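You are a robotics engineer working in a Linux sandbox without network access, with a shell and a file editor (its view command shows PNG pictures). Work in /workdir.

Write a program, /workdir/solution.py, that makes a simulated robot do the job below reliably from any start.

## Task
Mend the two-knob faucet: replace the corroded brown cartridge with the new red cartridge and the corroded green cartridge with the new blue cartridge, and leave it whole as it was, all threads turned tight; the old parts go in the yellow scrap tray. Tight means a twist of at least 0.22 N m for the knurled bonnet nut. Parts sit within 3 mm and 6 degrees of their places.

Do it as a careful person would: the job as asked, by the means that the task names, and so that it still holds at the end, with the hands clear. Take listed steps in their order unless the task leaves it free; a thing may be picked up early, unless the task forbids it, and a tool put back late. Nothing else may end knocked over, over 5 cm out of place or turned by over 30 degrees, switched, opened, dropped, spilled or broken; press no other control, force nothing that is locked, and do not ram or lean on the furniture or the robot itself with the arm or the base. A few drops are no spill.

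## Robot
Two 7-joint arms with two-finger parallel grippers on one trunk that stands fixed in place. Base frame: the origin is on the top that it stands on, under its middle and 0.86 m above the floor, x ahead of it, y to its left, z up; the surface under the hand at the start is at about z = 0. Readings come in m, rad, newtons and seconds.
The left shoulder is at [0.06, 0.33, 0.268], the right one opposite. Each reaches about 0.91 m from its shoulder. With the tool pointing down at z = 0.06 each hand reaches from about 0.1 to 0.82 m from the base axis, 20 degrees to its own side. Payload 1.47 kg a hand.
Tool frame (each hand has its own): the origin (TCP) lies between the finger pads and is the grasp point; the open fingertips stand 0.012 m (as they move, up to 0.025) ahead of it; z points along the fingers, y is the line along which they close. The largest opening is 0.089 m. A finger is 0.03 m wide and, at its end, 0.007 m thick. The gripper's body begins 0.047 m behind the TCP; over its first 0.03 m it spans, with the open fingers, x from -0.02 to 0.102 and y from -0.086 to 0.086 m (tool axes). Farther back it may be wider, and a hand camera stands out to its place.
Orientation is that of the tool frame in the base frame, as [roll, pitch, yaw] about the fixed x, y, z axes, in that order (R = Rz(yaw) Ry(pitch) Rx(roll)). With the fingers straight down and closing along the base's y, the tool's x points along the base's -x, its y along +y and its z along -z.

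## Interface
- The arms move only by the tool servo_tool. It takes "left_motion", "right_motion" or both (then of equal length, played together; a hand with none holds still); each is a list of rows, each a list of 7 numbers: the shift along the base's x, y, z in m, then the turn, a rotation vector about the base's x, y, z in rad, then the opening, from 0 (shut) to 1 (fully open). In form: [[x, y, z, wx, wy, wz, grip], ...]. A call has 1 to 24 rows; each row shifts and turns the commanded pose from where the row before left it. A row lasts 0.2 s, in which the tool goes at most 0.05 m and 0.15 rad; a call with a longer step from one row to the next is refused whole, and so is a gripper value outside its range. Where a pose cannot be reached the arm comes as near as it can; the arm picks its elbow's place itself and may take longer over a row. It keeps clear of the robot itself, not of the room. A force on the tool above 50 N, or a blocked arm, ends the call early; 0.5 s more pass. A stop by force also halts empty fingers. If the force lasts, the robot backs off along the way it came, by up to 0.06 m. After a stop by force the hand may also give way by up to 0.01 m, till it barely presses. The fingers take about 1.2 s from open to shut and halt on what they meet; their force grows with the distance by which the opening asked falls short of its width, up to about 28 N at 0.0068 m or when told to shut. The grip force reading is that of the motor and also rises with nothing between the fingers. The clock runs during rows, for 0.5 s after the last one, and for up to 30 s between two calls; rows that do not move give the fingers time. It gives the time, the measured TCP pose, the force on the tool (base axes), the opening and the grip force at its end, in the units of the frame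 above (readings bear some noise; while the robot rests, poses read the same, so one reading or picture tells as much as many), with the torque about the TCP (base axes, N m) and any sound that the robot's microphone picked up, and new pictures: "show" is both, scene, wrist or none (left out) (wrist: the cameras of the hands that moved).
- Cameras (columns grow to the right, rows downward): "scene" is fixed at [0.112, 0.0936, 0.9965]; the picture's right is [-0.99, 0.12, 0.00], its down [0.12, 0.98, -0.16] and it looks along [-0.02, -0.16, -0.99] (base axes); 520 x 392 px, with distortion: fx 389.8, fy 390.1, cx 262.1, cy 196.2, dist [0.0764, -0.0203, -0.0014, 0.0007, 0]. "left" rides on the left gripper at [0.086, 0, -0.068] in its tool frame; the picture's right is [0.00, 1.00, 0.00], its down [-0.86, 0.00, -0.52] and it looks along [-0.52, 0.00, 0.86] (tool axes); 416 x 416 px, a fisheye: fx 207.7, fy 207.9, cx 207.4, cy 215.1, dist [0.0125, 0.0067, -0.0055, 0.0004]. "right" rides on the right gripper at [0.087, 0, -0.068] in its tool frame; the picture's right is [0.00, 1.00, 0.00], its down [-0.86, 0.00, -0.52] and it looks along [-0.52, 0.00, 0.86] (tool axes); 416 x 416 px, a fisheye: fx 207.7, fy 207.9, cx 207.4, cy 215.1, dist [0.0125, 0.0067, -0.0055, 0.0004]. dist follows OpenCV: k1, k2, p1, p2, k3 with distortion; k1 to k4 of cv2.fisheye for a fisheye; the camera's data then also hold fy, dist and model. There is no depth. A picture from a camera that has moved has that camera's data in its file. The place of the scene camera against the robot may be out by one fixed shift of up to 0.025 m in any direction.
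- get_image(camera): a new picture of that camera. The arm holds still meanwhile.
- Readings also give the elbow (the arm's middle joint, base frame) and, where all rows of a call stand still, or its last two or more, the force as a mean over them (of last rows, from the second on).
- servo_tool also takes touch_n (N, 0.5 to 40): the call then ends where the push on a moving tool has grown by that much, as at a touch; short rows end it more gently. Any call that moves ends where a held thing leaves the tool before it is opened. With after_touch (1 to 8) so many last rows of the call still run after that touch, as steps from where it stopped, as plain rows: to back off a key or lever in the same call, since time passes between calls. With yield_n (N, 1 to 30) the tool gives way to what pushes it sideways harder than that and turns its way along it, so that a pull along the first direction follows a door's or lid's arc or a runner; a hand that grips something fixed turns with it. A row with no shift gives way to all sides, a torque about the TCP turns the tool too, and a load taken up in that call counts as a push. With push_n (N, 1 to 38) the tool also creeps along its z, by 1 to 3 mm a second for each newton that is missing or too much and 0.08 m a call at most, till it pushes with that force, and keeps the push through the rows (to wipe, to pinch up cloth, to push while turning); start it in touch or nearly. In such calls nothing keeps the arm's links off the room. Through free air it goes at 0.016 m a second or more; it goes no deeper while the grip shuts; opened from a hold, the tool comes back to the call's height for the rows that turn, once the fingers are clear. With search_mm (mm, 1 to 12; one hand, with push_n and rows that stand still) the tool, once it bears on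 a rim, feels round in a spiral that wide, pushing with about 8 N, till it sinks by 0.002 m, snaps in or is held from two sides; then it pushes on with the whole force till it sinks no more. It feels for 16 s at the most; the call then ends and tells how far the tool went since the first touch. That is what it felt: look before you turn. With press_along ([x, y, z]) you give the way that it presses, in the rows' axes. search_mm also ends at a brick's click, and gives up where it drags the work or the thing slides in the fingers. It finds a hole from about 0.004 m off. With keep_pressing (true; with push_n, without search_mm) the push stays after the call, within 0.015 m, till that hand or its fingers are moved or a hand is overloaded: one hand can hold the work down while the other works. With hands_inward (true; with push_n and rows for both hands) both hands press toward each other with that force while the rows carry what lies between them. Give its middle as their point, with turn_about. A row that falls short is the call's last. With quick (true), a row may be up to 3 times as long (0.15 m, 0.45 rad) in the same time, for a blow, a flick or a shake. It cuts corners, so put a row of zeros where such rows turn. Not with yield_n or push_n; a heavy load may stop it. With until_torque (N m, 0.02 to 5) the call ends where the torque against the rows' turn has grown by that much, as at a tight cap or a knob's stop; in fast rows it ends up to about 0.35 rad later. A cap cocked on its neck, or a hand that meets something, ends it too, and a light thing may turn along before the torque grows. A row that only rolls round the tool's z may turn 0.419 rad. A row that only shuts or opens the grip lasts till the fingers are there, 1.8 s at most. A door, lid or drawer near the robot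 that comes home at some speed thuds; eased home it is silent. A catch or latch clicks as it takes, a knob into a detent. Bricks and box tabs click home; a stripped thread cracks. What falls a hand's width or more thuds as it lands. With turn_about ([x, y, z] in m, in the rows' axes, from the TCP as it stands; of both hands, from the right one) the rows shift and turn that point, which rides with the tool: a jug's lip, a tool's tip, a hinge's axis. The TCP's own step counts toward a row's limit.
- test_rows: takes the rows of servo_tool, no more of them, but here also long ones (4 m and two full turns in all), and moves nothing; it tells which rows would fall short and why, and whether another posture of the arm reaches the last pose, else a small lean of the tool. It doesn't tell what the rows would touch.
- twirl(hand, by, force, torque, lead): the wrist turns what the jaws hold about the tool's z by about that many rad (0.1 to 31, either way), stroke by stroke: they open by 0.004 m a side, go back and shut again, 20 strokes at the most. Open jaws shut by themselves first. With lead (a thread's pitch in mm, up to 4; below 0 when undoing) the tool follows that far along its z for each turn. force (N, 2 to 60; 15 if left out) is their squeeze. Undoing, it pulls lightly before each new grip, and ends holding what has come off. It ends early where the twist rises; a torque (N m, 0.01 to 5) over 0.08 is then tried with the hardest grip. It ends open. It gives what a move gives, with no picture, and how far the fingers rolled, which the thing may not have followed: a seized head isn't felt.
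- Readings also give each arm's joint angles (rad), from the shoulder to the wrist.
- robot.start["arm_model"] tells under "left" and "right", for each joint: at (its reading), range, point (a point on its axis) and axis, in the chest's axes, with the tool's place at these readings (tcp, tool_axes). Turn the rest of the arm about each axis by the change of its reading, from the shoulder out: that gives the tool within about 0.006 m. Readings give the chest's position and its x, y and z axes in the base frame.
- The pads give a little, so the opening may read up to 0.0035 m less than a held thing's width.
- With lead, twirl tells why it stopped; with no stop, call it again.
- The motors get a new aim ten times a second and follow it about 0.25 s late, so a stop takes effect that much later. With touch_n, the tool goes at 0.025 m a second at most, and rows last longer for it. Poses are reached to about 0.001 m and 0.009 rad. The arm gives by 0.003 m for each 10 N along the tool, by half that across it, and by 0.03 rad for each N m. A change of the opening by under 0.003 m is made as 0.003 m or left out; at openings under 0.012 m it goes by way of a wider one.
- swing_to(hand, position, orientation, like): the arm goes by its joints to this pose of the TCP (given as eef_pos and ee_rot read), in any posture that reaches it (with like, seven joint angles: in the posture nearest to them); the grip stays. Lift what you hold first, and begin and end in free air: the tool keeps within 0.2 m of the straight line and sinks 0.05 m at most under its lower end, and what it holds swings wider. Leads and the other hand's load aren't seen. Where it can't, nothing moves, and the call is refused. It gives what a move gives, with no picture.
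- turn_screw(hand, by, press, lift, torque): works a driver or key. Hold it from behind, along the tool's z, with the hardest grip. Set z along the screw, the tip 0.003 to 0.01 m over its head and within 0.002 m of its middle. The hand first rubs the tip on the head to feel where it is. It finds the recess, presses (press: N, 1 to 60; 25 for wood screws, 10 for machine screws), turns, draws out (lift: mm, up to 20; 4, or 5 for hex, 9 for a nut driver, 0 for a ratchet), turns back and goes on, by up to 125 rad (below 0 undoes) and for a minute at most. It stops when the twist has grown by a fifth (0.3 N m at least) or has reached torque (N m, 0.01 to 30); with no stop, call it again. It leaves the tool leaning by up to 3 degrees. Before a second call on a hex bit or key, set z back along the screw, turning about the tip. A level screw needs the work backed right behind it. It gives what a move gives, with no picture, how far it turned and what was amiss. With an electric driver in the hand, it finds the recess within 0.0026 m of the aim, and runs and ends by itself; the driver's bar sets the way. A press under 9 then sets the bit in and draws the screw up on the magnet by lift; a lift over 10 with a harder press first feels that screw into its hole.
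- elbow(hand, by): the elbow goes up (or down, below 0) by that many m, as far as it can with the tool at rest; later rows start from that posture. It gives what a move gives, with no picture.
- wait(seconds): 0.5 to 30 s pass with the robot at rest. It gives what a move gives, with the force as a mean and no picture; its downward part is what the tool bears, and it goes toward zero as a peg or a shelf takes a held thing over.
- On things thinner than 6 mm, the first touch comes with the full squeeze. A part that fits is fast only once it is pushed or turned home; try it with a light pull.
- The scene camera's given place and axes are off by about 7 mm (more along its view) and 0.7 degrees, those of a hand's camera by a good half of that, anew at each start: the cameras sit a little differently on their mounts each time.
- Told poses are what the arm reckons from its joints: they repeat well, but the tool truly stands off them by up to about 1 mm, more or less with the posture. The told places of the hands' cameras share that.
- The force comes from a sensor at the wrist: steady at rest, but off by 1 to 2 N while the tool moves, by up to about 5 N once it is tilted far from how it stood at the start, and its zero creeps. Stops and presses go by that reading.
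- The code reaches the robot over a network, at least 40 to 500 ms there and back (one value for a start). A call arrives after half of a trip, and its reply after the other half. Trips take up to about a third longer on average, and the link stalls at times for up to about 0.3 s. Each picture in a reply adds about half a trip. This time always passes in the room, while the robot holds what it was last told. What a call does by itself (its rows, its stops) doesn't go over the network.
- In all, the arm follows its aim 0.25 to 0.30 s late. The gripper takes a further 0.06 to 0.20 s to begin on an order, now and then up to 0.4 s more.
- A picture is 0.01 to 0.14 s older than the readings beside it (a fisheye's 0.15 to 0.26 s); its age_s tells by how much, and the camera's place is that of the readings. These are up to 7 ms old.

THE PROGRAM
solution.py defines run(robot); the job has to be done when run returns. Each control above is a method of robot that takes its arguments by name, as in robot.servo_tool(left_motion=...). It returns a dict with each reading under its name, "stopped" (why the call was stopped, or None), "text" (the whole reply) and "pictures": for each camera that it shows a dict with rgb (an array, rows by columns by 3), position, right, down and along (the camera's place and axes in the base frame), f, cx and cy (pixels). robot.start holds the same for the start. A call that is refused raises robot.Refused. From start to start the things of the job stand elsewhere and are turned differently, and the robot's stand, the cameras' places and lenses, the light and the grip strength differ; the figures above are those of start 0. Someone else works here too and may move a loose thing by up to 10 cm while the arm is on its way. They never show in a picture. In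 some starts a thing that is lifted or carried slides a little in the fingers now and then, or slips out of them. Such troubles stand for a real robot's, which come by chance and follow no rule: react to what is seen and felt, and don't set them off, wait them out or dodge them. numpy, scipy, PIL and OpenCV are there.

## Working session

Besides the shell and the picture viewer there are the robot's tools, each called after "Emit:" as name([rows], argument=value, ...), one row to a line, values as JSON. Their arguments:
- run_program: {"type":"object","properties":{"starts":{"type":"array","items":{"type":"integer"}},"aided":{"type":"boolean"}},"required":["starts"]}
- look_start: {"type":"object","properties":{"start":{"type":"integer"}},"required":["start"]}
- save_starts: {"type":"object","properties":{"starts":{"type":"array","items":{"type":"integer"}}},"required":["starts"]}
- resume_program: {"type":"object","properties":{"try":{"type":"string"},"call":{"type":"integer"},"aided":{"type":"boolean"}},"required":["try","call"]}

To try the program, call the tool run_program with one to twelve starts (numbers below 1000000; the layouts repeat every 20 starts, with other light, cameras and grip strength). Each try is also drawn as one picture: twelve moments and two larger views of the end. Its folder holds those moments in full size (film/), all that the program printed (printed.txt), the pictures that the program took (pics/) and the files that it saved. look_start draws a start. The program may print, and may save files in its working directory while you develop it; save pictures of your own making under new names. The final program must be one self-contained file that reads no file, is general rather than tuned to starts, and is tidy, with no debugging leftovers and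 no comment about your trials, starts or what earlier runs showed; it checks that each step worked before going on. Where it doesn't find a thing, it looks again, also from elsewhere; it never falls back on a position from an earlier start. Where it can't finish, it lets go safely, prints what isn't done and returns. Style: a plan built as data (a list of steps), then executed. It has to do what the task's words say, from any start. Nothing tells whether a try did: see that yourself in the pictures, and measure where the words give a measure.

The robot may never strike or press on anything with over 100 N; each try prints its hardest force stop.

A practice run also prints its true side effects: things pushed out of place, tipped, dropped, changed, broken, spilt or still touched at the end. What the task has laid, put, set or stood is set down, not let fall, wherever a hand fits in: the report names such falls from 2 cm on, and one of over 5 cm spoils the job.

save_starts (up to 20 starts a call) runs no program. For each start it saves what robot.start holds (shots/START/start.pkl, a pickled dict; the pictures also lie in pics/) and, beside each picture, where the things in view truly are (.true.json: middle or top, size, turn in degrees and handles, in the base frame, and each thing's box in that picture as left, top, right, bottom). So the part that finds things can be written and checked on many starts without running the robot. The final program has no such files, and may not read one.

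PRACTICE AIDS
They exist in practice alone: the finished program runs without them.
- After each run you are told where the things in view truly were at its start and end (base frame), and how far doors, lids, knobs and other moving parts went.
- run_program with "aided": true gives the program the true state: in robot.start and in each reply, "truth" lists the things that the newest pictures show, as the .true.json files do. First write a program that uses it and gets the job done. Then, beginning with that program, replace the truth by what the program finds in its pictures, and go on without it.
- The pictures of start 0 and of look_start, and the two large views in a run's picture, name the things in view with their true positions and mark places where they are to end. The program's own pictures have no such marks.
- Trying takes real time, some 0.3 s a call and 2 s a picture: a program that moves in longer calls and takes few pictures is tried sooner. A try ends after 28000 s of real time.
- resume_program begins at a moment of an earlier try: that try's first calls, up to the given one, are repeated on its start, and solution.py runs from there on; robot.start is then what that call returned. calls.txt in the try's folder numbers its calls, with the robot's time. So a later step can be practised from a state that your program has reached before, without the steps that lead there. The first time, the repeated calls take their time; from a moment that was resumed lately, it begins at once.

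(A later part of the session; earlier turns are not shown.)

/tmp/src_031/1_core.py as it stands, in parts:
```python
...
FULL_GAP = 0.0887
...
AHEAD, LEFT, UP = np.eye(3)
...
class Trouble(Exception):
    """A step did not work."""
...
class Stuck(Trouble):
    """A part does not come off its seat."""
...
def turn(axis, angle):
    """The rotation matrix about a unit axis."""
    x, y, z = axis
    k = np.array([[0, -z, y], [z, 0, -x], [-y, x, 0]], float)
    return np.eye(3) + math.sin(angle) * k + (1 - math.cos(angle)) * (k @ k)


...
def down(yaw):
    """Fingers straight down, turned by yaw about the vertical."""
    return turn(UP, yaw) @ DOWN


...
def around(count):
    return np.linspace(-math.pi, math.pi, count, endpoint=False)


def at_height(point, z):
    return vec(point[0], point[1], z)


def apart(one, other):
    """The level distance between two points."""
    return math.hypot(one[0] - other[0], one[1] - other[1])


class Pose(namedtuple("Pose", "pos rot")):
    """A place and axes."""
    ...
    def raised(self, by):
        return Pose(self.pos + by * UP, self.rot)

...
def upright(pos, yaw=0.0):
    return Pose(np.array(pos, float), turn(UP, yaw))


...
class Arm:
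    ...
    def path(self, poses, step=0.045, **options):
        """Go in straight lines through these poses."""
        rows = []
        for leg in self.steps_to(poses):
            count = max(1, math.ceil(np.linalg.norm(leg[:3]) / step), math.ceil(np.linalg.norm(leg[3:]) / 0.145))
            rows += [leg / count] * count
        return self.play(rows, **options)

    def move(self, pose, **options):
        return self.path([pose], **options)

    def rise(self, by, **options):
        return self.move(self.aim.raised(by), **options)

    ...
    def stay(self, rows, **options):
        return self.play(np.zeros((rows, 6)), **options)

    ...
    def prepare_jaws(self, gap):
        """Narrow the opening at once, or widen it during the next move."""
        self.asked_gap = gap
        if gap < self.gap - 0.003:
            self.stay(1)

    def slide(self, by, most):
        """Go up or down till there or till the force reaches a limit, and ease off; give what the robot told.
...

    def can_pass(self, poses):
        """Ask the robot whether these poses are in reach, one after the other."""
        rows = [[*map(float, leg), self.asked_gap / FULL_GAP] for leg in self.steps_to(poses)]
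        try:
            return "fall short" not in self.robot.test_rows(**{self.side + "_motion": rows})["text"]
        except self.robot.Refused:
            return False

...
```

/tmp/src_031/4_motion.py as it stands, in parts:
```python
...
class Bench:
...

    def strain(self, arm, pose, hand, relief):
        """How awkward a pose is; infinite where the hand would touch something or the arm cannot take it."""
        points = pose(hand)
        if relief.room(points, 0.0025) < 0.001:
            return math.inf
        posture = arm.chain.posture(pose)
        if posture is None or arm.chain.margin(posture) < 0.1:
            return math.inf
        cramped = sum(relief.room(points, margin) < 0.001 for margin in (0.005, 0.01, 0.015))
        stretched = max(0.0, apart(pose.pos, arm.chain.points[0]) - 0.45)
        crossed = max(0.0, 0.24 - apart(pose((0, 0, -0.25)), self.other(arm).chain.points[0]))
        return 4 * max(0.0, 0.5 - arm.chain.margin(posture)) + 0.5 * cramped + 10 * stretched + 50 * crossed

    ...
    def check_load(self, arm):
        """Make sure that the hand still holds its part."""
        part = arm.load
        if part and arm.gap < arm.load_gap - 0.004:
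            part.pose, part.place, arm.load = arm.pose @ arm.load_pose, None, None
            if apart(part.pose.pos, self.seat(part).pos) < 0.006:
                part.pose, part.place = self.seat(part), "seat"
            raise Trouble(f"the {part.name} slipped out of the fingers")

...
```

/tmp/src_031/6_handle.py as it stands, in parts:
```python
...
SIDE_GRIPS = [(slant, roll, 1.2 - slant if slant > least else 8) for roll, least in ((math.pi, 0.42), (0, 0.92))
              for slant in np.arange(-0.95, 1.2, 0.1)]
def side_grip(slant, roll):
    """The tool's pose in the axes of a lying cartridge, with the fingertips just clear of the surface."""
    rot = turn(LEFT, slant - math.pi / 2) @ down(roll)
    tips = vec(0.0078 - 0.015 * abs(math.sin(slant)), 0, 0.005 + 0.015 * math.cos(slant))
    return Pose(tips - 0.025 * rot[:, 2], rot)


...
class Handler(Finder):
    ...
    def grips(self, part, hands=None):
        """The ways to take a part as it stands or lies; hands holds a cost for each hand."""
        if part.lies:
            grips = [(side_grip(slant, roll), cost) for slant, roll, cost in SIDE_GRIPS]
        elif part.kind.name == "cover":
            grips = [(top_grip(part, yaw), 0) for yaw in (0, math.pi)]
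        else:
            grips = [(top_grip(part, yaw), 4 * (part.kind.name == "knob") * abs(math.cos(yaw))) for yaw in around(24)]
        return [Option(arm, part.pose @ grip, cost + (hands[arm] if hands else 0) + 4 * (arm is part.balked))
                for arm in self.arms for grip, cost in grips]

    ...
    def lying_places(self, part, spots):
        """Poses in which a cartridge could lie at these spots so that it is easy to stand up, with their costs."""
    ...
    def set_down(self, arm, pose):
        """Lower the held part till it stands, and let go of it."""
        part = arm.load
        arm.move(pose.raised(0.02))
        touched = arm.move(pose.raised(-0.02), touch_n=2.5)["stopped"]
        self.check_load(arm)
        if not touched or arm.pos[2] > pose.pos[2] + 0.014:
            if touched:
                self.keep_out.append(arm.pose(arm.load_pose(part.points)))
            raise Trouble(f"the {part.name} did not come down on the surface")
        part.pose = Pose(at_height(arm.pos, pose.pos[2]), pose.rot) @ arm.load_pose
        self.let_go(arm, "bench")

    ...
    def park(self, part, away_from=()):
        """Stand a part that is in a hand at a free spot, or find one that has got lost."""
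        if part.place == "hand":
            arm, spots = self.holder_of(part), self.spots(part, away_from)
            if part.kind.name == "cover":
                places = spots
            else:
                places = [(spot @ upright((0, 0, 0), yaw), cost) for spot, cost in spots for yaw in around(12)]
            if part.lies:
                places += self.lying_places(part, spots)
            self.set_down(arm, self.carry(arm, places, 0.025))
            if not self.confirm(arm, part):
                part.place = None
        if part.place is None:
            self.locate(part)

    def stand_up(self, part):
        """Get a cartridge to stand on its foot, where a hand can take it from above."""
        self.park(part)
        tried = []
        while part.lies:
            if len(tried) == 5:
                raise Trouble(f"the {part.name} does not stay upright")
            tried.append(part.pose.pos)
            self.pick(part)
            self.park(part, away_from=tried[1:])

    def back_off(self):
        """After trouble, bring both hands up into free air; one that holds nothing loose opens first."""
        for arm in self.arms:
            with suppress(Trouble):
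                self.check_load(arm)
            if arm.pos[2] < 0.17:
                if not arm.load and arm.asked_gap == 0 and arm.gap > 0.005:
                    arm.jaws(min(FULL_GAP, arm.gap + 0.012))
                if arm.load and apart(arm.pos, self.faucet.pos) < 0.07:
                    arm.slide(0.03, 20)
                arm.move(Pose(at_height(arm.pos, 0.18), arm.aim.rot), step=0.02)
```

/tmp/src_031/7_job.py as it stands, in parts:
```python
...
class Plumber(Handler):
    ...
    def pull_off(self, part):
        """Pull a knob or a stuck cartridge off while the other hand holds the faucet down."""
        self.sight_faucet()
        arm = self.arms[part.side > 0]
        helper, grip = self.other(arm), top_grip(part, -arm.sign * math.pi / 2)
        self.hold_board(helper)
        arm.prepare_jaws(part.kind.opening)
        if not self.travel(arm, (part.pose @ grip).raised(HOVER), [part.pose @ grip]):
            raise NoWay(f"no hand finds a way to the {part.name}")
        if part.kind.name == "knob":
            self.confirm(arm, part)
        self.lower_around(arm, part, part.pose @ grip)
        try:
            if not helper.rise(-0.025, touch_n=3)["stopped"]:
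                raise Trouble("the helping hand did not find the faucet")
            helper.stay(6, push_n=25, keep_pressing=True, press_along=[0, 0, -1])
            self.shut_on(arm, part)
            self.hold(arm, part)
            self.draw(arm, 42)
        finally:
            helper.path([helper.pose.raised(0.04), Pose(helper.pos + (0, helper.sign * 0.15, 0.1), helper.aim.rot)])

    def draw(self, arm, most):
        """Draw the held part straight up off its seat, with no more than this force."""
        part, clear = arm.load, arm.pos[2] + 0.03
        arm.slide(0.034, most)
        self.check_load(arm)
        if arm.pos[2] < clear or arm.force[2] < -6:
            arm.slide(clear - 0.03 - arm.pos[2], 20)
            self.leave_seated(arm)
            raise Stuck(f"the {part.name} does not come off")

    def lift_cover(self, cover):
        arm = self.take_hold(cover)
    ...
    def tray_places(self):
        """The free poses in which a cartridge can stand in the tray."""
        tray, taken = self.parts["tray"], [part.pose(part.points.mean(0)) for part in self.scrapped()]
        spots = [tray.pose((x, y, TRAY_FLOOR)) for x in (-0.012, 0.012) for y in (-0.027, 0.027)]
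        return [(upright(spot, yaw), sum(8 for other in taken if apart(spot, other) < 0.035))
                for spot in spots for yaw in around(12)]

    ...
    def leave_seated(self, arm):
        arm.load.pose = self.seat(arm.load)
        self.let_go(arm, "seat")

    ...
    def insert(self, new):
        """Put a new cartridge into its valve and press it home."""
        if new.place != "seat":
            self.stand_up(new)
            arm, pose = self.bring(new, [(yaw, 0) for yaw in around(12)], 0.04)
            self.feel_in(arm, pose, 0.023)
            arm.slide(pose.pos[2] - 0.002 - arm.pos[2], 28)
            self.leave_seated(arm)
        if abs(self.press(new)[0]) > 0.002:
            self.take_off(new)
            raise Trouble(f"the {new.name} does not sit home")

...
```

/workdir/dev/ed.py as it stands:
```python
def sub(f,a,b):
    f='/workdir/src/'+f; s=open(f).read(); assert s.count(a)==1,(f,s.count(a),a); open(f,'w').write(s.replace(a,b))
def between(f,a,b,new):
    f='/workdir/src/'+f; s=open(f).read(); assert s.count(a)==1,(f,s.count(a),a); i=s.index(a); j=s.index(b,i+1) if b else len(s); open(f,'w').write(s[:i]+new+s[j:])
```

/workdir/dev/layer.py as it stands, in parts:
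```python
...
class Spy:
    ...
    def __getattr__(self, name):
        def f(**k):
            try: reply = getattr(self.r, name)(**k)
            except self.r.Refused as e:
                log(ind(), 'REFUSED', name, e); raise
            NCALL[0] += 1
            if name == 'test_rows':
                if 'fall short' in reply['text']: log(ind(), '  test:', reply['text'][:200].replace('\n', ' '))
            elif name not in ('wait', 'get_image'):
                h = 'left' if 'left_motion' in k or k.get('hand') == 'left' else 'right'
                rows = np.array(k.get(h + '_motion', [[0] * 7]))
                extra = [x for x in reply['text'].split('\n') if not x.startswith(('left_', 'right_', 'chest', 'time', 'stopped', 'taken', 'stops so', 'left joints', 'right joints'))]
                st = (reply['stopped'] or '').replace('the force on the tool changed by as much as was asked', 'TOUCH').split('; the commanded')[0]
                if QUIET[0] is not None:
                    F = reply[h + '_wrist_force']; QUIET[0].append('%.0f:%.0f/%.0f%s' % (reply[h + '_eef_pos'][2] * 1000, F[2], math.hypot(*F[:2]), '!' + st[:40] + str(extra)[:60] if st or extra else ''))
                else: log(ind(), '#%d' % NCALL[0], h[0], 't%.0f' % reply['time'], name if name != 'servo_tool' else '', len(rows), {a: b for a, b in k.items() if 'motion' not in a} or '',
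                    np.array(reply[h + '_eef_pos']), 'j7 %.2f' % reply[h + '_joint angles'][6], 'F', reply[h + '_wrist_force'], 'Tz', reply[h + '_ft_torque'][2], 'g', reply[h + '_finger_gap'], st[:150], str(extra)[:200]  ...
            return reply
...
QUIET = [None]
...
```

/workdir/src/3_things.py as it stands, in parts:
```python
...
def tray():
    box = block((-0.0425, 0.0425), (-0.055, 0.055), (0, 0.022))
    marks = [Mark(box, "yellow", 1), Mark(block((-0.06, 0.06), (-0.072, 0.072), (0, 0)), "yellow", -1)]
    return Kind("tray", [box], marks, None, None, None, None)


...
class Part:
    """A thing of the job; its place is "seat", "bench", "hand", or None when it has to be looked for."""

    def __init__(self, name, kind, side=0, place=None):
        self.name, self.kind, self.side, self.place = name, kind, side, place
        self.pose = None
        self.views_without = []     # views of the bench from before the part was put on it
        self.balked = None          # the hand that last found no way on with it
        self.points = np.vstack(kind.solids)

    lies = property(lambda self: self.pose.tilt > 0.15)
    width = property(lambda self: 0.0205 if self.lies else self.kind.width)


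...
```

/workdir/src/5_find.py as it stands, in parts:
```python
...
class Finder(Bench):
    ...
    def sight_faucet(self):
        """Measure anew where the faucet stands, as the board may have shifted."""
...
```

```bash
cd /workdir && sed -n '364,428p' runs/031_start45/log.txt | cut -c1-420; echo ......; sed -n '645,702p' runs/031_start45/log.txt | cut -c1-700
```

```text
===== ('scrap', 'brown cartridge') calls 398 t 572.7 real 22:59:16
> scrap brown cartridge cpu18
  > park tray cpu18
  > sight_faucet  cpu18
     #400 r t575  6  [0.307  0.0794 0.1907] j7 -2.12 F [-0.7, -0.3, -0.1] Tz 0.02 g 0.0519  
     view 53 
     #404 r t578  5  [ 0.3073 -0.0405  0.1895] j7 -2.22 F [-0.3, -0.3, -0.3] Tz 0.03 g 0.0519  
     view 54 
  < sight_faucet [0.2874 0.019  0.    ] yaw 0.002 ERR [1.4 0. ] tyaw -90.0
  > take_hold brown cartridge  cpu18
     #407 r t581  1  [ 0.3075 -0.0399  0.1895] j7 -2.21 F [-0.1, -0.2, -0.7] Tz 0.02 g 0.0312  
     #409 r t583  5  [0.2871 0.07   0.1518] j7 -2.09 F [-0.5, -0.4, -0.3] Tz 0.01 g 0.0312  
    > lower_around right brown cartridge  cpu18
       #410 r t584  1  [0.2872 0.0697 0.152 ] j7 -2.09 F [-0.4, -0.3, -0.3] Tz 0.01 g 0.0312  
       #411 r t587  1 {'touch_n': 5} [0.2873 0.07   0.1071] j7 -2.11 F [-0.2, -0.6, -0.6] Tz 0.02 g 0.0312  
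     #412 r t588  1  [0.2874 0.0698 0.1067] j7 -2.11 F [-0.4, -0.3, -0.4] Tz 0.02 g 0.0148  
  > draw right  cpu18
     #418 r SLIDE 0.034 13 [0.2874 0.0698 0.1067] -> [0.2866 0.0686 0.1142] g 0.0148 107:-6/1 110:-7/2 111:-8/2 114:-10/1 115:-13/1 114:-4/1
     #428 r SLIDE -0.0075 20 [0.2866 0.0686 0.1142] -> [0.2861 0.0696 0.1066] g 0.0148 112:-3/2 108:-3/2 107:-2/0 107:4/3 107:9/4 107:10/1 107:17/5 107:18/3 107:22/3 107:-0/1
     #429 r t604  1  [0.2861 0.0696 0.1065] j7 -2.10 F [-0.7, -0.5, -0.3] Tz 0.01 g 0.0308  
     #430 r t606  3  [0.286  0.0695 0.1515] j7 -2.09 F [-0.6, -0.4, -0.7] Tz 0.01 g 0.0308  
     TROUBLE the brown cartridge does not come off
  > pull_off brown cartridge cpu18
    > sight_faucet  cpu18
       #432 r t607  3  [0.308  0.079  0.1903] j7 -2.12 F [-0.7, -0.1, -0.4] Tz 0.01 g 0.0308  
       view 55 
       #436 r t610  5  [ 0.3077 -0.0411  0.19  ] j7 -2.21 F [-0.5, -0.6, -0.6] Tz 0.02 g 0.0308  
       view 56 
    < sight_faucet [0.2866 0.019  0.    ] yaw 0.008 ERR [0.6 0. ] tyaw -90.0
    > hold_board right cpu19
       #439 r t612  1  [ 0.3075 -0.0406  0.1902] j7 -2.21 F [-0.8, -0.3, -0.4] Tz 0.01 g 0.0216  
       #441 r t618  24  [ 0.294  -0.0361  0.1654] j7 0.47 F [-0.1, -0.6, 0.3] Tz 0.02 g 0.0216  
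       #442 r t621  13  [ 0.2866 -0.0338  0.1518] j7 1.76 F [0.3, -0.8, 0.2] Tz 0.04 g 0.0216  
       #443 r t622  1  [ 0.2866 -0.034   0.1223] j7 1.66 F [-0.2, -0.7, 0.2] Tz 0.01 g 0.0216  
     #444 l t624  1  [0.2602 0.5699 0.2996] j7 -1.67 F [-0.2, -0.2, -0.3] Tz 0.0 g 0.0304  
     #445 l t626 elbow 1 {'hand': 'left', 'by': 0.16560145009702798} [0.2605 0.5692 0.2992] j7 -2.44 F [-0.2, -0.1, -0.3] Tz 0.0 g 0.0304  
     #447 l t632  24  [0.283  0.1099 0.1674] j7 1.21 F [-0.3, 0.0, -0.2] Tz 0.01 g 0.0304  
     #448 l t633  3  [0.2848 0.0699 0.1519] j7 1.59 F [-0.1, -0.5, 0.0] Tz 0.0 g 0.0304  
    > lower_around left brown cartridge  cpu19
       #449 l t634  1  [0.2849 0.0702 0.1521] j7 1.59 F [0.0, -0.2, 0.0] Tz 0.0 g 0.0304  
       #450 l t635  1  [0.2866 0.0693 0.152 ] j7 1.59 F [-0.1, -0.3, -0.2] Tz 0.0 g 0.0304  
       #451 l t636  1  [0.2859 0.0707 0.152 ] j7 1.59 F [-0.2, -0.2, -0.3] Tz 0.01 g 0.0304  
       #452 l t638  1 {'touch_n': 5} [0.2859 0.0707 0.1069] j7 1.60 F [-0.3, -0.3, -0.3] Tz 0.01 g 0.0304  
       #453 l t639  1  [0.2864 0.0698 0.1069] j7 1.59 F [-0.2, -0.2, -0.2] Tz 0.01 g 0.0304  
     #454 r t640  1 {'touch_n': 3} [ 0.2872 -0.0341  0.1125] j7 1.62 F [-0.2, -0.9, 1.7] Tz 0.04 g 0.0216 stopped in row 1 (right hand): TOUCH 
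     #455 r t643  6 {'push_n': 25, 'keep_pressing': True, 'press_along': [0, 0, -1]} [ 0.2892 -0.0334  0.1119] j7 1.61 F [-1.9, -6.2, 19.6] Tz 0.11 g 0.0224  
     #456 l t644  1  [0.2851 0.0697 0.107 ] j7 1.60 F [-3.5, 0.2, 0.4] Tz -0.01 g 0.0148  
    > draw left  cpu19
       #466 l SLIDE 0.034 42 [0.2851 0.0697 0.107 ] -> [0.2871 0.0671 0.1425] g 0.0148 107:-6/1 107:-13/3 110:-13/1 112:-15/1 114:-16/0 117:-16/1 124:-16/2 128:-14/2 130:-15/1 142:-0/0!stopped in row 1 (right hand): the force[]
     #467 r t655  5  [ 0.2896 -0.1835  0.2123] j7 1.62 F [-0.1, 0.0, 0.2] Tz 0.02 g 0.0216  
   #469 r t661  24  [ 0.262  -0.5401  0.2947] j7 -1.31 F [-0.7, 0.2, -0.3] Tz 0.01 g 0.0216  
   #470 r t662  3  [ 0.2596 -0.571   0.2998] j7 -1.61 F [-0.9, 0.0, -0.5] Tz 0.01 g 0.0216  
   #471 l t664 elbow 1 {'hand': 'left', 'by': 0.15084966287500168} [0.2867 0.0668 0.1379] j7 2.23 F [-0.3, -0.1, -0.4] Tz 0.0 g 0.0148  
   #473 l t666  6  [0.1891 0.0002 0.1451] j7 1.99 F [-0.3, 0.0, -0.5] Tz 0.0 g 0.0148  
  > confirm left tray cpu19
     view 57 HELD brown cartridge [0.189 0.001 0.12 ] tilt 0 ERR [-1.6 -0.5  0.7] ttilt 1 tyaw -120.0
  < confirm (True, 'q 0.77', '[0.161 0.01  0.023] tilt 0 ERR [-1.3  0.5  0. ] ttilt 0 tyaw 6.0')
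  > set_down left  cpu19
     #476 l t668  2  [0.1882 0.0005 0.0919] j7 2.08 F [-0.4, 0.0, -0.5] Tz 0.0 g 0.0148  
     #477 l t670  1 {'touch_n': 2.5} [0.1897 0.0006 0.0727] j7 2.13 F [-0.7, -0.1, 0.8] Tz 0.0 g 0.0148 stopped in row 1 (left hand): TOUCH 
     #478 l t672  1  [0.1897 0.0006 0.0726] j7 2.13 F [-0.3, -0.1, -0.3] Tz 0.0 g 0.0304  
     #479 l t673  3  [0.1891 0.0006 0.1178] j7 2.03 F [-0.3, -0.1, -0.3] Tz 0.0 g 0.0308  
  > confirm left brown cartridge cpu19
     view 58 
  < confirm (True, 'q 0.49', '[0.191 0.002 0.046] tilt 0 ERR [0.1 0.3 0. ] ttilt 0 tyaw -119.0')
......
     TROUBLE the green cartridge does not come off
  > pull_off green cartridge cpu21
    > sight_faucet  cpu21
       #703 r t973  5  [0.3065 0.0796 0.1897] j7 -2.08 F [-0.2, -0.6, -0.1] Tz 0.02 g 0.0308  
       view 72 
       #707 r t976  5  [ 0.3065 -0.0409  0.1895] j7 -2.40 F [-0.2, 0.2, 0.1] Tz 0.01 g 0.0308  
       view 73 
    < sight_faucet [0.2868 0.0207 0.    ] yaw 0.004 ERR [ 0.8 -0.3] tyaw -90.0
    > hold_board left cpu21
       #711 r t981  16  [ 0.2604 -0.5706  0.3006] j7 -2.36 F [-0.3, 0.1, 0.0] Tz 0.0 g 0.0308  
       #713 l t987  24  [0.2857 0.113  0.1685] j7 1.18 F [-0.2, -0.2, 0.4] Tz 0.0 g 0.022  
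       #714 l t989  3  [0.2883 0.0729 0.153 ] j7 1.44 F [-0.4, -0.5, 0.4] Tz 0.02 g 0.022  
       #715 l t990  1  [0.2879 0.0733 0.1247] j7 1.37 F [-0.4, -0.5, 0.2] Tz 0.02 g 0.022  
     #717 r t996  24  [ 0.2859 -0.0732  0.1682] j7 1.36 F [-0.2, -0.2, 0.1] Tz 0.01 g 0.0308  
     #718 r t997  3  [ 0.2881 -0.0299  0.1523] j7 1.68 F [-0.4, -0.2, -0.2] Tz 0.01 g 0.0308  
    > lower_around right green cartridge  cpu22
       #719 r t998  1  [ 0.2882 -0.0301  0.1525] j7 1.68 F [-0.4, 0.1, 0.0] Tz 0.01 g 0.0308  
       #720 r t999  1  [ 0.2876 -0.0305  0.1524] j7 1.68 F [-0.8, 0.2, 0.0] Tz 0.02 g 0.0308  
       #721 r t1000  1  [ 0.2864 -0.0309  0.1527] j7 1.69 F [-0.4, 0.0, 0.3] Tz 0.01 g 0.0308  
       #722 r t1002  1 {'touch_n': 5} [ 0.2867 -0.0307  0.107 ] j7 1.69 F [-0.5, -0.2, 0.0] Tz 0.02 g 0.0308  
       #723 r t1003  1  [ 0.2862 -0.0298  0.1071] j7 1.69 F [-0.2, -0.1, 0.0] Tz 0.02 g 0.0308  
       #724 r t1004  1  [ 0.2876 -0.0304  0.1072] j7 1.68 F [-0.3, 0.1, 0.1] Tz 0.02 g 0.0308  
     #725 l t1006  1 {'touch_n': 3} [0.2883 0.0728 0.1114] j7 1.33 F [-0.3, 0.5, 1.6] Tz 0.0 g 0.022 stopped in row 1 (left hand): TOUCH 
     #726 l t1008  6 {'push_n': 25, 'keep_pressing': True, 'press_along': [0, 0, -1]} [0.2903 0.0724 0.1112] j7 1.33 F [-0.8, 2.3, 21.4] Tz -0.19 g 0.0239  
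     #727 r t1011  1  [ 0.2866 -0.0303  0.107 ] j7 1.68 F [-3.0, 0.1, 0.8] Tz -0.02 g 0.0148  
    > draw right  cpu22
       #749 r SLIDE 0.034 42 [ 0.2866 -0.0303  0.107 ] -> [ 0.2873 -0.0257  0.1414] g 0.008 107:-0/1!stopped in row 1 (left hand): the held t[] 107:-5/1 107:-3/1!stopped in row 1 (left hand): the held t[] 108:-8/1 110:-12/1 112:-12/2 113:-15/1 116:-15/2 122:0/1!stopped in row 1 (right hand): the held [] 122:-2/1 123:-8/2 127:0/1!stopped in row 1 (left hand): the force [] 127:-0/1!stopped in row 1 (left hand): the held t[] 127:-6/1 130:-7/2 132:-9/1 133:-12/2 135:-14/4 137:-15/2 140:-15/0 143:-13/0 141:-5/2
       TROUBLE the green cartridge slipped out of the fingers
     #750 l t1038  5  [0.2901 0.2197 0.2129] j7 1.24 F [-0.1, -0.4, 0.2] Tz 0.01 g 0.022  
     TROUBLE the green cartridge slipped out of the fingers
   TROUBLE the green cartridge slipped out of the fingers
> back_off  cpu22
   #751 r t1040  1  [ 0.2871 -0.0255  0.1415] j7 1.72 F [-0.3, -0.5, 0.4] Tz 0.0 g 0.0196  
   #752 r t1041  2  [ 0.2867 -0.0252  0.18  ] j7 1.75 F [-0.1, 0.0, -0.4] Tz 0.0 g 0.0196  
> scrap green cartridge cpu22
  > park tray cpu22
  > sight_faucet  cpu22
     #753 r t1043 elbow 1 {'hand': 'right', 'by': 0.1241545082729722} [ 0.2872 -0.0256  0.1793] j7 2.30 F [-0.2, -0.1, 0.0] Tz 0.01 g 0.0196  
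     #755 r t1049  24  [ 0.2614 -0.5264  0.2935] j7 -1.34 F [-0.5, 0.0, -0.3] Tz 0.02 g 0.0196  
     #756 r t1050  3  [ 0.2597 -0.5701  0.2992] j7 -1.66 F [-0.3, 0.1, -0.1] Tz 0.0 g 0.0196  
     #758 l t1056  24  [0.3021 0.1276 0.1978] j7 -1.12 F [-0.2, -0.6, 0.5] Tz -0.01 g 0.022  
     #759 l t1059  13  [0.3081 0.0799 0.1887] j7 -2.39 F [-0.2, -0.6, 0.5] Tz -0.01 g 0.022  
     view 74 
     #763 l t1062  5  [ 0.3087 -0.0407  0.1882] j7 -2.18 F [-0.2, -0.6, 0.6] Tz -0.01 g 0.022  
     view 75 
  < sight_faucet [0.2881 0.0213 0.    ] yaw -0.005 ERR [1.1 0.3] tyaw -90.0
  > take_hold green cartridge  cpu22
     #767 l t1065  3  [ 0.2894 -0.0308  0.1509] j7 -2.16 F [0.0, -0.6, 0.5] Tz -0.01 g 0.0312  
    > lower_around left green cartridge  cpu22
       #768 l t1066  1  [ 0.2894 -0.0305  0.1506] j7 -2.16 F [0.0, -0.5, 0.6] Tz 0.0 g 0.0312  
       #769 l t1067  1  [ 0.2881 -0.0298  0.152 ] j7 -2.15 F [-0.1, -0.6, 0.5] Tz -0.01 g 0.0312  
       #770 l t1069  1 {'touch_n': 5} [ 0.2879 -0.0297  0.1067] j7 -2.13 F [-0.2, -0.6, 0.6] Tz 0.0 g 0.0312  
     #771 l t1071  1  [ 0.2881 -0.0312  0.1071] j7 -2.13 F [0.0, -3.5, 0.7] Tz -0.01 g 0.02  
  > draw left  cpu22
     #779 l SLIDE 0.034 13 [ 0.2881 -0.0312  0.1071] -> [ 0.2884 -0.0302  0.1183] g 0.02 107:-3/3 109:-5/2 111:-7/2 114:-7/2 117:-8/1 118:-12/1 119:-15/0 118:-4/3
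     #790 l SLIDE -0.0112 20 [ 0.2884 -0.0302  0.1183] -> [ 0.288  -0.0316  0.1047] g 0.02 116:-3/2 114:-3/4 111:-1/2 111:7/3 111:10/3 111:13/3 110:17/3 109:19/1 108:19/1 105:19/1 105:1/1
     #791 l t1089  1  [ 0.2887 -0.0329  0.1047] j7 -2.13 F [-0.1, -0.5, 0.7] Tz 0.0 g 0.0308  
     #792 l t1091  3  [ 0.2882 -0.0319  0.1495] j7 -2.15 F [-0.2, -0.6, 0.4] Tz 0.0 g 0.0308  
```

```bash
cd /workdir && for r in runs/031_* runs/025_*; do echo $r; grep -h "SLIDE 0.034" $r/log.txt | sed -e 's/^ *//; s/\[[^]]*\] -> //; s/!stopped in row 1//g' | cut -c1-260; done | head -130
```

```text
runs/031_start42
#198 r SLIDE 0.034 42 [0.2864 0.0168 0.1529] g 0.0403 118:-5/3 119:-13/2 122:-12/3!['heard: pop'] 125:-11/1 127:-11/1 130:-12/1 134:-6/1 139:-0/0 141:-0/0 144:-0/1 146:-0/0 148:0/0 151:-0/0 153:-0/0
#257 l SLIDE 0.034 42 [0.2862 0.1229 0.1533] g 0.0403 118:-6/2 119:-14/3 120:-16/1 125:-11/1!['heard: pop'] 127:-11/0 132:-6/0 134:-6/0 138:-1/0 141:-1/0 143:-0/0 145:-0/0 148:-1/0 151:-1/0 153:-0/0
#372 l SLIDE 0.034 13 [0.288  0.1195 0.1428] g 0.0148 107:-5/1 111:-7/3 112:-9/2 115:-8/2 116:-11/3 119:-8/2 122:-10/1 124:-10/1 126:-11/1 129:-10/1 132:-10/1 137:-0/1 140:-0/0 143:-0/1
#599 r SLIDE 0.034 13 [0.2865 0.0212 0.1416] g 0.0148 107:-5/2 110:-5/0 112:-7/2 114:-9/2 116:-11/0 119:-11/1 125:-11/1 126:-12/0 130:-12/0 134:-6/0 138:0/0 140:0/0 142:0/0
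runs/031_start43
#187 r SLIDE 0.034 42 [0.34   0.0714 0.1524] g 0.0403 118:-6/2 119:-12/2 120:-15/2 123:-15/1!['heard: pop'] 124:-17/1 127:-17/1 129:-17/1 148:-1/0 (left hand): the force [] 148:-1/0 150:-1/0 152:-1/0
#248 l SLIDE 0.034 42 [0.3379 0.1688 0.1523] g 0.0403 118:-5/5 118:-13/1 121:-13/2!['heard: pop'] 124:-13/0 126:-12/1 138:0/0 138:0/0 141:1/1 142:-0/1 145:0/0 146:0/0 147:0/1 150:-0/1 152:0/0
#369 l SLIDE 0.034 13 [0.3378 0.1662 0.1441] g 0.0149 108:-4/1 109:-8/2 114:-4/2 115:-5/0 117:-7/2 120:-7/1 120:-12/2 123:-12/1 126:-12/1 128:-12/1 130:-12/2 132:-12/1 139:0/0 141:0/1 144:0/0
#595 l SLIDE 0.034 13 [0.3383 0.07   0.1181] g 0.0149 108:-5/1 110:-4/0 112:-6/1 115:-7/2 117:-8/3 118:-12/0 119:-15/1 118:-4/1
#645 r SLIDE 0.034 42 [0.3368 0.0731 0.1421] g 0.0149 107:-6/3 108:-12/3 110:-12/1 113:-13/1 114:-16/1 117:-16/1 126:-0/2 126:-4/1 126:-8/2 133:-1/1 134:-1/1 138:-1/1 140:-1/1 142:-1/1
runs/031_start44
#277 r SLIDE 0.034 42 [ 0.3366 -0.08    0.1527] g 0.0405 118:-6/2 118:-14/2 119:-18/3 125:-9/2!['heard: pop'] 128:-9/1 132:-5/1 136:-0/0 138:-0/1 140:-1/0 143:-0/0 145:-0/0 148:-0/1 151:-0/0 153:-0/1
#334 l SLIDE 0.034 42 [0.336  0.0199 0.1555] g 0.0405 118:-4/3 118:-8/2 123:-8/1!['heard: pop'] 126:-8/0 128:-8/1 132:-4/0 134:-6/2 138:-0/0 139:-0/0 142:-0/0 144:0/1 148:-0/0 150:-0/0 152:-0/0 156:0/0
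#453 l SLIDE 0.034 13 [0.3345 0.0184 0.1424] g 0.0147 109:-0/2 112:-0/1 114:1/0 114:-5/2 118:-6/1 120:-7/2 122:-7/1 124:-8/1 127:-8/1 130:-8/1 134:-5/1 137:1/0 139:0/0 142:0/0
#676 l SLIDE 0.034 13 [ 0.3347 -0.0811  0.142 ] g 0.0147 108:-6/1 110:-6/1 113:-6/2 114:-7/2 119:-5/1 120:-5/1 123:-5/0 128:-3/0 130:0/1 132:0/0 135:-0/1 138:0/1 140:0/0 142:-0/0
runs/031_start45
#231 r SLIDE 0.034 42 [ 0.285  -0.0315  0.1531] g 0.0405 118:-5/2 118:-10/2 119:-17/2 122:-16/1!['heard: pop'] 125:-16/1 127:-16/1 130:-15/0 138:-0/0 140:-1/1 142:-1/1 145:-1/0 147:-1/1 150:-1/0 153:-1/0
#287 l SLIDE 0.034 42 [0.2861 0.0726 0.1537] g 0.0405 119:-6/2 119:-14/2 122:-14/2!['heard: pop'] 124:-16/2 126:-16/1 129:-17/1 135:-10/2 144:-1/0 144:-1/0 146:-1/0 149:-1/0 149:-1/0 151:-1/0 154:-1/0
#418 r SLIDE 0.034 13 [0.2866 0.0686 0.1142] g 0.0148 107:-6/1 110:-7/2 111:-8/2 114:-10/1 115:-13/1 114:-4/1
#466 l SLIDE 0.034 42 [0.2871 0.0671 0.1425] g 0.0148 107:-6/1 107:-13/3 110:-13/1 112:-15/1 114:-16/0 117:-16/1 124:-16/2 128:-14/2 130:-15/1 142:-0/0 (right hand): the force[]
#689 r SLIDE 0.034 13 [ 0.2868 -0.0286  0.116 ] g 0.0148 107:-4/3 107:-10/4 112:-7/0 115:-8/1 115:-12/1 116:-16/1 116:-4/2
#749 r SLIDE 0.034 42 [ 0.2873 -0.0257  0.1414] g 0.008 107:-0/1 (left hand): the held t[] 107:-5/1 107:-3/1 (left hand): the held t[] 108:-8/1 110:-12/1 112:-12/2 113:-15/1 116:-15/2 122:0/1 (right hand): the held [] 122:-2/1 123:-8/2 127:0/1 (left hand): the
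#779 l SLIDE 0.034 13 [ 0.2884 -0.0302  0.1183] g 0.02 107:-3/3 109:-5/2 111:-7/2 114:-7/2 117:-8/1 118:-12/1 119:-15/0 118:-4/3
#829 r SLIDE 0.034 42 [ 0.2862 -0.0308  0.1422] g 0.02 108:-6/1 108:-12/3 110:-14/2 113:-14/2 119:-5/2 123:-0/0 124:-0/0 128:-0/1 130:-0/1 132:-0/1 135:-1/1 137:-0/1 140:-0/0 142:-0/1
runs/031_start46
#191 r SLIDE 0.034 42 [ 0.3375 -0.0798  0.1544] g 0.0403 119:-4/2 119:-10/2 120:-16/3 121:-19/3 130:-8/2!['heard: pop'] 133:-3/1 137:-0/0 138:-0/0 142:-0/0 144:-0/0 147:-0/0 149:-0/0 151:-0/0 154:-0/0
#247 l SLIDE 0.034 42 [0.3383 0.0169 0.154 ] g 0.0403 119:-7/7 119:-12/2 121:-16/1 123:-18/3 126:-16/1!['heard: pop'] 131:-17/1 139:-2/0 138:-1/1 142:-1/0 144:-1/0 146:-1/1 148:-1/1 151:-1/1 154:-1/0
#367 l SLIDE 0.034 13 [0.3398 0.0166 0.142 ] g 0.0151 107:-7/3 109:-7/1 112:-8/4 114:-8/2 114:-12/4 121:-4/3 123:-5/1 124:-6/2 126:-9/2 128:-10/0 131:0/0 137:-0/1 139:-0/0 142:-0/0
#587 l SLIDE 0.034 13 [ 0.3384 -0.0774  0.1424] g 0.0148 108:-4/1 110:-6/1 112:-5/1 114:-6/1 118:-7/1 119:-6/1 125:-6/1 127:-6/1 132:-0/1 134:0/1 136:0/0 138:-0/1 140:0/1 142:0/1
runs/031_start47
#286 r SLIDE 0.034 42 [ 0.2845 -0.1303  0.1525] g 0.0405 118:-6/2 120:-8/1!['heard: pop'] 123:-9/2 125:-9/0 128:-9/0 132:-5/0 134:-5/0 138:0/0 140:-0/0 143:-0/0 145:-0/0 148:-0/0 150:-0/0 152:-0/0
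#340 l SLIDE 0.034 42 [ 0.2871 -0.0311  0.1533] g 0.0405 118:-4/3 118:-11/4 120:-16/1 124:-12/1!['heard: pop'] 126:-13/1 129:-13/1 133:-7/1 138:-1/0 140:-1/0 143:-1/0 146:-1/0 148:-1/0 150:-1/0 153:-1/0
runs/031_start48
#193 r SLIDE 0.034 42 [ 0.336  -0.0811  0.1533] g 0.0404 119:-5/3 119:-10/3 121:-11/1!['heard: pop'] 125:-12/2 128:-11/1 130:-11/0 134:-6/2 138:-1/0 140:-0/0 143:-1/0 145:-0/0 148:-1/0 151:-0/0 153:-0/0
#250 l SLIDE 0.034 42 [0.3361 0.0238 0.1537] g 0.0404 119:-4/2 121:-9/1!['heard: pop'] 121:-12/1 124:-13/1 127:-13/1 130:-13/1 135:-0/0 138:-1/1 140:-1/1 144:-1/0 146:-0/0 148:-1/0 150:-1/0 154:-1/1
#364 l SLIDE 0.034 13 [0.3377 0.0185 0.1418] g 0.0148 108:-1/1 108:-7/2 112:-7/2 113:-9/3 117:-5/2 120:-6/1 122:-8/3 123:-10/2 125:-12/1 128:-12/1 130:-12/1 134:-7/3 138:0/0 142:0/0
#594 l SLIDE 0.034 13 [ 0.3395 -0.0786  0.1419] g 0.0148 107:-4/2 110:-6/0 112:-6/2 115:-7/2 116:-10/1 119:-10/1 121:-10/2 124:-10/1 126:-10/1 128:-10/0 131:-10/1 136:-6/2 140:0/0 142:0/1
runs/031_start50
#190 r SLIDE 0.034 42 [0.3354 0.0704 0.1536] g 0.0404 119:-5/2 119:-9/1 122:-12/1!['heard: pop'] 124:-13/1 126:-14/1 129:-14/1 142:-0/0 143:-0/0 143:-1/1 146:-0/0 148:-0/0 149:-0/0 151:-0/0 154:-0/0
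#250 l SLIDE 0.034 42 [0.3357 0.1701 0.1539] g 0.0404 118:-6/4 119:-13/2 121:-17/2 122:-20/3 126:-16/1!['heard: pop'] 128:-16/1 131:-16/1 133:-16/2 142:-0/0 143:-0/0 146:-0/0 148:-1/0 150:-1/0 154:-0/0
runs/031_start51
#190 r SLIDE 0.034 42 [ 0.3382 -0.0791  0.1537] g 0.0403 118:-6/4 119:-13/2 120:-16/2 125:-12/2!['heard: pop'] 127:-13/1 129:-14/0 134:-8/2 139:-0/1 141:-1/1 143:-1/1 146:-0/1 149:-1/1 151:-1/1 154:-1/1
#244 l SLIDE 0.034 42 [0.3369 0.0203 0.1533] g 0.0403 119:-7/2 119:-14/0 120:-18/3 122:-18/3 129:-10/3!['heard: pop'] 132:-5/3 135:-0/1 138:-0/0 140:-1/0 143:-1/0 145:-1/1 148:-0/1 150:-1/0 153:-0/0
#363 l SLIDE 0.034 13 [0.3371 0.0196 0.1418] g 0.0147 108:-7/3 110:-7/1 113:-7/1 116:-8/3 117:-9/1 122:-2/4 124:-3/1 126:-4/1 128:-4/0 132:-0/0 134:-0/0 138:-0/0 140:-0/0 142:-0/0
#606 l SLIDE 0.034 13 [ 0.3372 -0.0804  0.1167] g 0.0147 107:-6/2 109:-8/2 112:-8/3 114:-8/3 115:-12/1 117:-13/1 117:-5/1
#660 r SLIDE 0.034 42 [ 0.3394 -0.0756  0.1446] g 0.0147 108:-6/2 109:-13/2 111:-13/2 114:-14/1 116:-14/1 118:-14/1 121:-14/1 124:-14/1 126:-14/1 129:-14/1 135:-1/1 (left hand): the held t[] 137:-1/1 (left hand): the held t[] 139:-1/1 142:-1/1 145:-1/1
runs/031_start53
#195 r SLIDE 0.034 42 [ 0.3364 -0.0797  0.1536] g 0.0403 119:-5/2 119:-12/1 122:-14/1!['heard: pop'] 124:-16/3 126:-17/2 128:-17/1 131:-16/2 137:-0/0 141:-0/0 144:-1/0 146:-1/0 149:-1/0 151:-1/0 154:-0/0
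#252 l SLIDE 0.034 42 [0.3366 0.0202 0.1526] g 0.0403 118:-6/1 118:-10/3 123:-7/1!['heard: pop'] 126:-7/0 128:-7/0 132:-4/0 134:-4/0 138:-0/0 141:-1/0 143:-1/0 146:-1/0 148:-1/0 151:-1/0 153:-1/0
#370 l SLIDE 0.034 13 [0.3374 0.0222 0.1421] g 0.0147 110:0/0 110:-5/2 115:0/1 117:-0/0 119:-0/0 122:-0/0 124:-0/0 128:-0/0 129:-0/0 132:-0/0 134:-0/0 137:-1/1 139:-0/0 142:-0/0
#651 l SLIDE 0.034 13 [ 0.3362 -0.0794  0.1196] g 0.0147 107:-6/1 108:-8/3 114:-5/1 114:-7/1 116:-8/2 118:-8/3 119:-12/1 120:-16/1 120:-5/1
#703 r SLIDE 0.034 42 [ 0.336  -0.0799  0.1423] g 0.0147 108:-6/1 108:-11/1 111:-12/1 113:-13/2 114:-16/1 117:-16/1 124:-8/3 127:0/1 130:0/0 132:0/0 135:0/0 138:0/0 140:0/0 142:0/0
runs/031_start54
#192 r SLIDE 0.034 42 [ 0.2867 -0.0797  0.1534] g 0.0404 119:-6/5 119:-14/2 121:-15/1!['heard: pop'] 123:-16/1 125:-17/1 128:-16/2 130:-16/2 138:-1/0 141:-0/0 143:-1/0 146:-1/0 148:-1/0 151:-0/0 153:-0/0
#249 l SLIDE 0.034 42 [0.2873 0.0212 0.1521] g 0.0404 118:-5/2 118:-13/1 121:-13/1!['heard: pop'] 124:-13/1 126:-12/1 129:-12/1 133:-7/2 137:-0/0 140:-1/1 142:-1/1 145:-1/0 148:-1/0 150:-0/1 152:-1/1
#366 l SLIDE 0.034 13 [0.2876 0.0179 0.1415] g 0.0149 107:-4/3 110:-4/1 112:-7/2 115:-7/1 116:-8/2 120:-4/2 123:-6/1 124:-7/1 127:-7/2 128:-12/2 130:-12/1 136:0/1 140:0/0 142:-0/0
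#576 l SLIDE 0.034 13 [ 0.2861 -0.0785  0.1151] g 0.0149 107:-4/3 110:-6/2 112:-7/2 115:-8/3 116:-13/1 115:-3/0
#627 r SLIDE 0.034 42 [ 0.2865 -0.0768  0.1417] g 0.0149 107:-6/2 108:-12/2 110:-12/1 113:-14/1 114:-16/1 117:-16/1 119:-16/1 122:-16/2 125:-16/2 127:-17/1 129:-16/2 136:0/0 140:0/0 142:-0/0
runs/031_start56
#217 r SLIDE 0.034 42 [0.287  0.0168 0.1533] g 0.0405 118:-5/3 118:-12/4 119:-14/3 120:-17/3 125:-14/3!['heard: pop'] 128:-14/2 131:-14/1 138:-1/0 140:-1/0 142:-1/0 146:-1/0 148:-1/0 150:-1/0 153:-1/0
#277 l SLIDE 0.034 42 [0.2877 0.1221 0.1532] g 0.0405 119:-4/2 119:-10/5 119:-13/3 122:-12/3!['heard: pop'] 126:-14/3 129:-13/1 135:-0/0 138:-0/0 141:-0/0 143:-0/0 146:-1/0 148:-0/0 151:-0/0 153:-0/1
#419 l SLIDE 0.034 13 [0.2854 0.1186 0.141 ] g 0.0148 106:-5/3 108:-9/3 111:-7/0 114:-7/0 118:-4/2 120:-6/2 120:-8/3 124:-8/3 125:-10/2 127:-12/1 130:-11/0 135:-6/2 140:0/0 141:0/0
#637 l SLIDE 0.034 13 [0.2843 0.0221 0.1223] g 0.0148 108:-5/3 108:-8/4 112:-6/3 113:-10/2 116:-11/1 118:-13/1 121:-13/0 123:-13/1 122:-5/2
#693 r SLIDE 0.034 42 [0.2857 0.0225 0.1415] g 0.0148 107:-0/1 (left hand): the held t[] 107:-0/1 (left hand): the held t[] 107:-0/1 (left hand): the held t[] 107:-5/2 108:-10/3 110:-13/2 113:-13/1 115:-13/1 117:-14/1 120:-13/2 123:-14/1 125:-14/1 128:-14/1 13
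runs/025_start40
runs/025_start41
runs/025_start42
runs/025_start43
runs/025_start44
runs/025_start45
runs/025_start49
runs/025_start52
runs/025_start56
runs/025_start57
runs/025_start58
runs/025_start59
```

```bash
cd /workdir && ls runs/031_start43 | grep -v "^v[0-9]\|^state" ; sed -n '176,190p' runs/031_start43/calls.txt | cut -c1-400; sed -n '460,468p' runs/031_start45/calls.txt | cut -c1-400;  sed -n '726,750p' runs/031_start45/calls.txt | cut -c1-400
```

```text
calls.txt
film
film.png
log.txt
pics
printed.txt
solution.py
176 256.6 s servo_tool
177 257.5 s servo_tool
178 258.4 s servo_tool
179 259.3 s servo_tool
180 260.2 s servo_tool
181 261.1 s servo_tool
182 261.9 s servo_tool
183 262.8 s servo_tool
184 264.1 s servo_tool
185 265.0 s servo_tool
186 265.9 s servo_tool
187 266.8 s servo_tool
188 268.5 s servo_tool
189 268.7 s test_rows
190 274.1 s servo_tool
460 647.9 s servo_tool
461 648.8 s servo_tool
462 649.7 s servo_tool
463 650.6 s servo_tool
464 651.4 s servo_tool
465 652.3 s servo_tool
466 653.5 s servo_tool
467 655.3 s servo_tool
468 655.5 s test_rows
726 1008.3 s servo_tool
727 1010.6 s servo_tool
728 1012.3 s servo_tool
729 1014.1 s servo_tool
730 1016.0 s servo_tool
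731 1017.4 s servo_tool
732 1019.3 s servo_tool
733 1020.8 s servo_tool
734 1021.7 s servo_tool
735 1022.6 s servo_tool
736 1023.9 s servo_tool
737 1024.8 s servo_tool
738 1025.6 s servo_tool
739 1027.0 s servo_tool
740 1027.6 s servo_tool
741 1028.5 s servo_tool
742 1029.3 s servo_tool
743 1030.8 s servo_tool
744 1031.7 s servo_tool
745 1032.5 s servo_tool
746 1033.4 s servo_tool
747 1034.3 s servo_tool
748 1035.2 s servo_tool
749 1036.2 s servo_tool
750 1038.1 s servo_tool
```

```bash
cd /workdir && cat > /tmp/e1.py <<'EOF'
exec(open('/workdir/dev/ed.py').read())
between('6_handle.py','        if part.lies:\n            grips = [(side_grip','        else:\n            grips = [(top_grip','''        if part.kind.name == "cover":
            grips = [(Pose(part.kind.grip, turn(LEFT, slant) @ down(yaw)), 0)
                     for slant in ((0, 0.35, 0.7) if part.lies else (0,)) for yaw in (0, math.pi)]
        elif part.lies:
            grips = [(side_grip(slant, roll), cost) for slant, roll, cost in SIDE_GRIPS]
''')
sub('6_handle.py','''                places = [(spot @ upright((0, 0, 0), yaw), cost) for spot, cost in spots for yaw in around(12)]
            if part.lies:
                places += self.lying_places(part, spots)
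''','''                places = [(spot @ upright((0, 0, 0), yaw), cost) for spot, cost in spots for yaw in around(12)]
                places += self.lying_places(part, spots) if part.lies else []
''')
sub('6_handle.py','''        arm.move(pose.raised(0.02))
        touched = arm.move(pose.raised(-0.02), touch_n=2.5)["stopped"]
''','''        touched = arm.path([pose.raised(0.02), pose.raised(-0.03)], touch_n=2.5)["stopped"]
''')
sub('6_handle.py','"""Get a cartridge to stand on its foot, where a hand can take it from above."""','"""Get a loose part to stand on its foot, where a hand can take it from above."""')
sub('6_handle.py','''                arm.move(Pose(at_height(arm.pos, 0.18), arm.aim.rot), step=0.02)
''','''                arm.move(Pose(at_height(arm.pos, 0.18), arm.aim.rot), step=0.02)
            if not arm.load:
                arm.prepare_jaws(FULL_GAP)
''')
sub('3_things.py','width = property(lambda self: 0.0205 if self.lies else self.kind.width)','width = property(lambda self: 0.0205 if self.lies else self.kind.width)')
sub('4_motion.py','''        if part and arm.gap < arm.load_gap - 0.004:
            part.pose,''','''        if part and arm.gap < arm.load_gap - 0.004:
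            if part.kind.name == "cartridge" and arm.gap > 0.005:
                arm.load_pose, arm.load_gap = arm.load_pose @ upright((0, 0, -0.016)), arm.gap
                raise Trouble(f"the {part.name} slid down to a thinner part")
            part.pose,''')
sub('7_job.py','''        return [(upright(spot, yaw), sum(8 for other in taken if apart(spot, other) < 0.035))''','''        return [(upright(spot, yaw), sum(math.inf for other in taken if apart(spot, other) < 0.035))''')
sub('7_job.py','"""The free poses in which a cartridge can stand in the tray."""','"""The poses in which a cartridge can stand in the tray; those that are taken have an infinite cost."""')
sub('7_job.py','''        self.park(part)
        self.sight_faucet()
        places''','''        self.stand_up(part)
        self.sight_faucet()
        places''')
sub('7_job.py','''            self.stand_up(new)
            arm, pose''','''            arm, pose''')
between('7_job.py','        part, clear = arm.load, arm.pos[2] + 0.03','            self.leave_seated(arm)\n            raise Stuck','''        part, seated = arm.load, arm.pos[2]
        arm.slide(0.048, most)
        if arm.gap > 0.005 and (arm.pos[2] < seated + 0.044 or arm.force[2] < -6):
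            arm.slide(seated - arm.pos[2], 20)
''')
sub('7_job.py','''            raise Stuck(f"the {part.name} does not come off")
''','''            raise Stuck(f"the {part.name} does not come off")
        self.check_load(arm)
''')
sub('7_job.py','''            helper.stay(6, push_n=25, keep_pressing=True, press_along=[0, 0, -1])
''','''            helper.bear_down(14)
''')
sub('1_core.py','''    def can_pass(self, poses):''','''    def bear_down(self, force):
        """Go on down from a touch till the hand presses with this force, and stay so."""
        for _ in range(8):
            if self.force[2] < force:
                self.rise(-0.0015)

    def can_pass(self, poses):''')
EOF
python3 /tmp/e1.py && python3 - <<'EOF'
import re
s=open('/workdir/dev/layer.py').read()
s=s.replace("""F = reply[h + '_wrist_force']; QUIET[0].append('%.0f:%.0f/%.0f%s' % (reply[h + '_eef_pos'][2] * 1000, F[2], math.hypot(*F[:2]), '!' + st[:40] + str(extra)[:60] if st or extra else ''))""",
"""F = reply[h + '_wrist_force']; o = 'left' if h == 'right' else 'right'; G = reply[o + '_wrist_force']
                    QUIET[0].append('%.0f:%.0f/%.0f%s%s' % (reply[h + '_eef_pos'][2] * 1000, F[2], math.hypot(*F[:2]), '(%.0f)' % G[2] if reply[o + '_eef_pos'][2] < 0.16 else '', '!' + st[17:110] + str(extra)[:60] if st or extra else ''))""")
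open('/workdir/dev/layer.py','w').write(s)
EOF
dev/build.sh "RESUME='/workdir/runs/031_start45/state11.pkl'" "UNTIL=12"
```

```text
1682 solution.py
```

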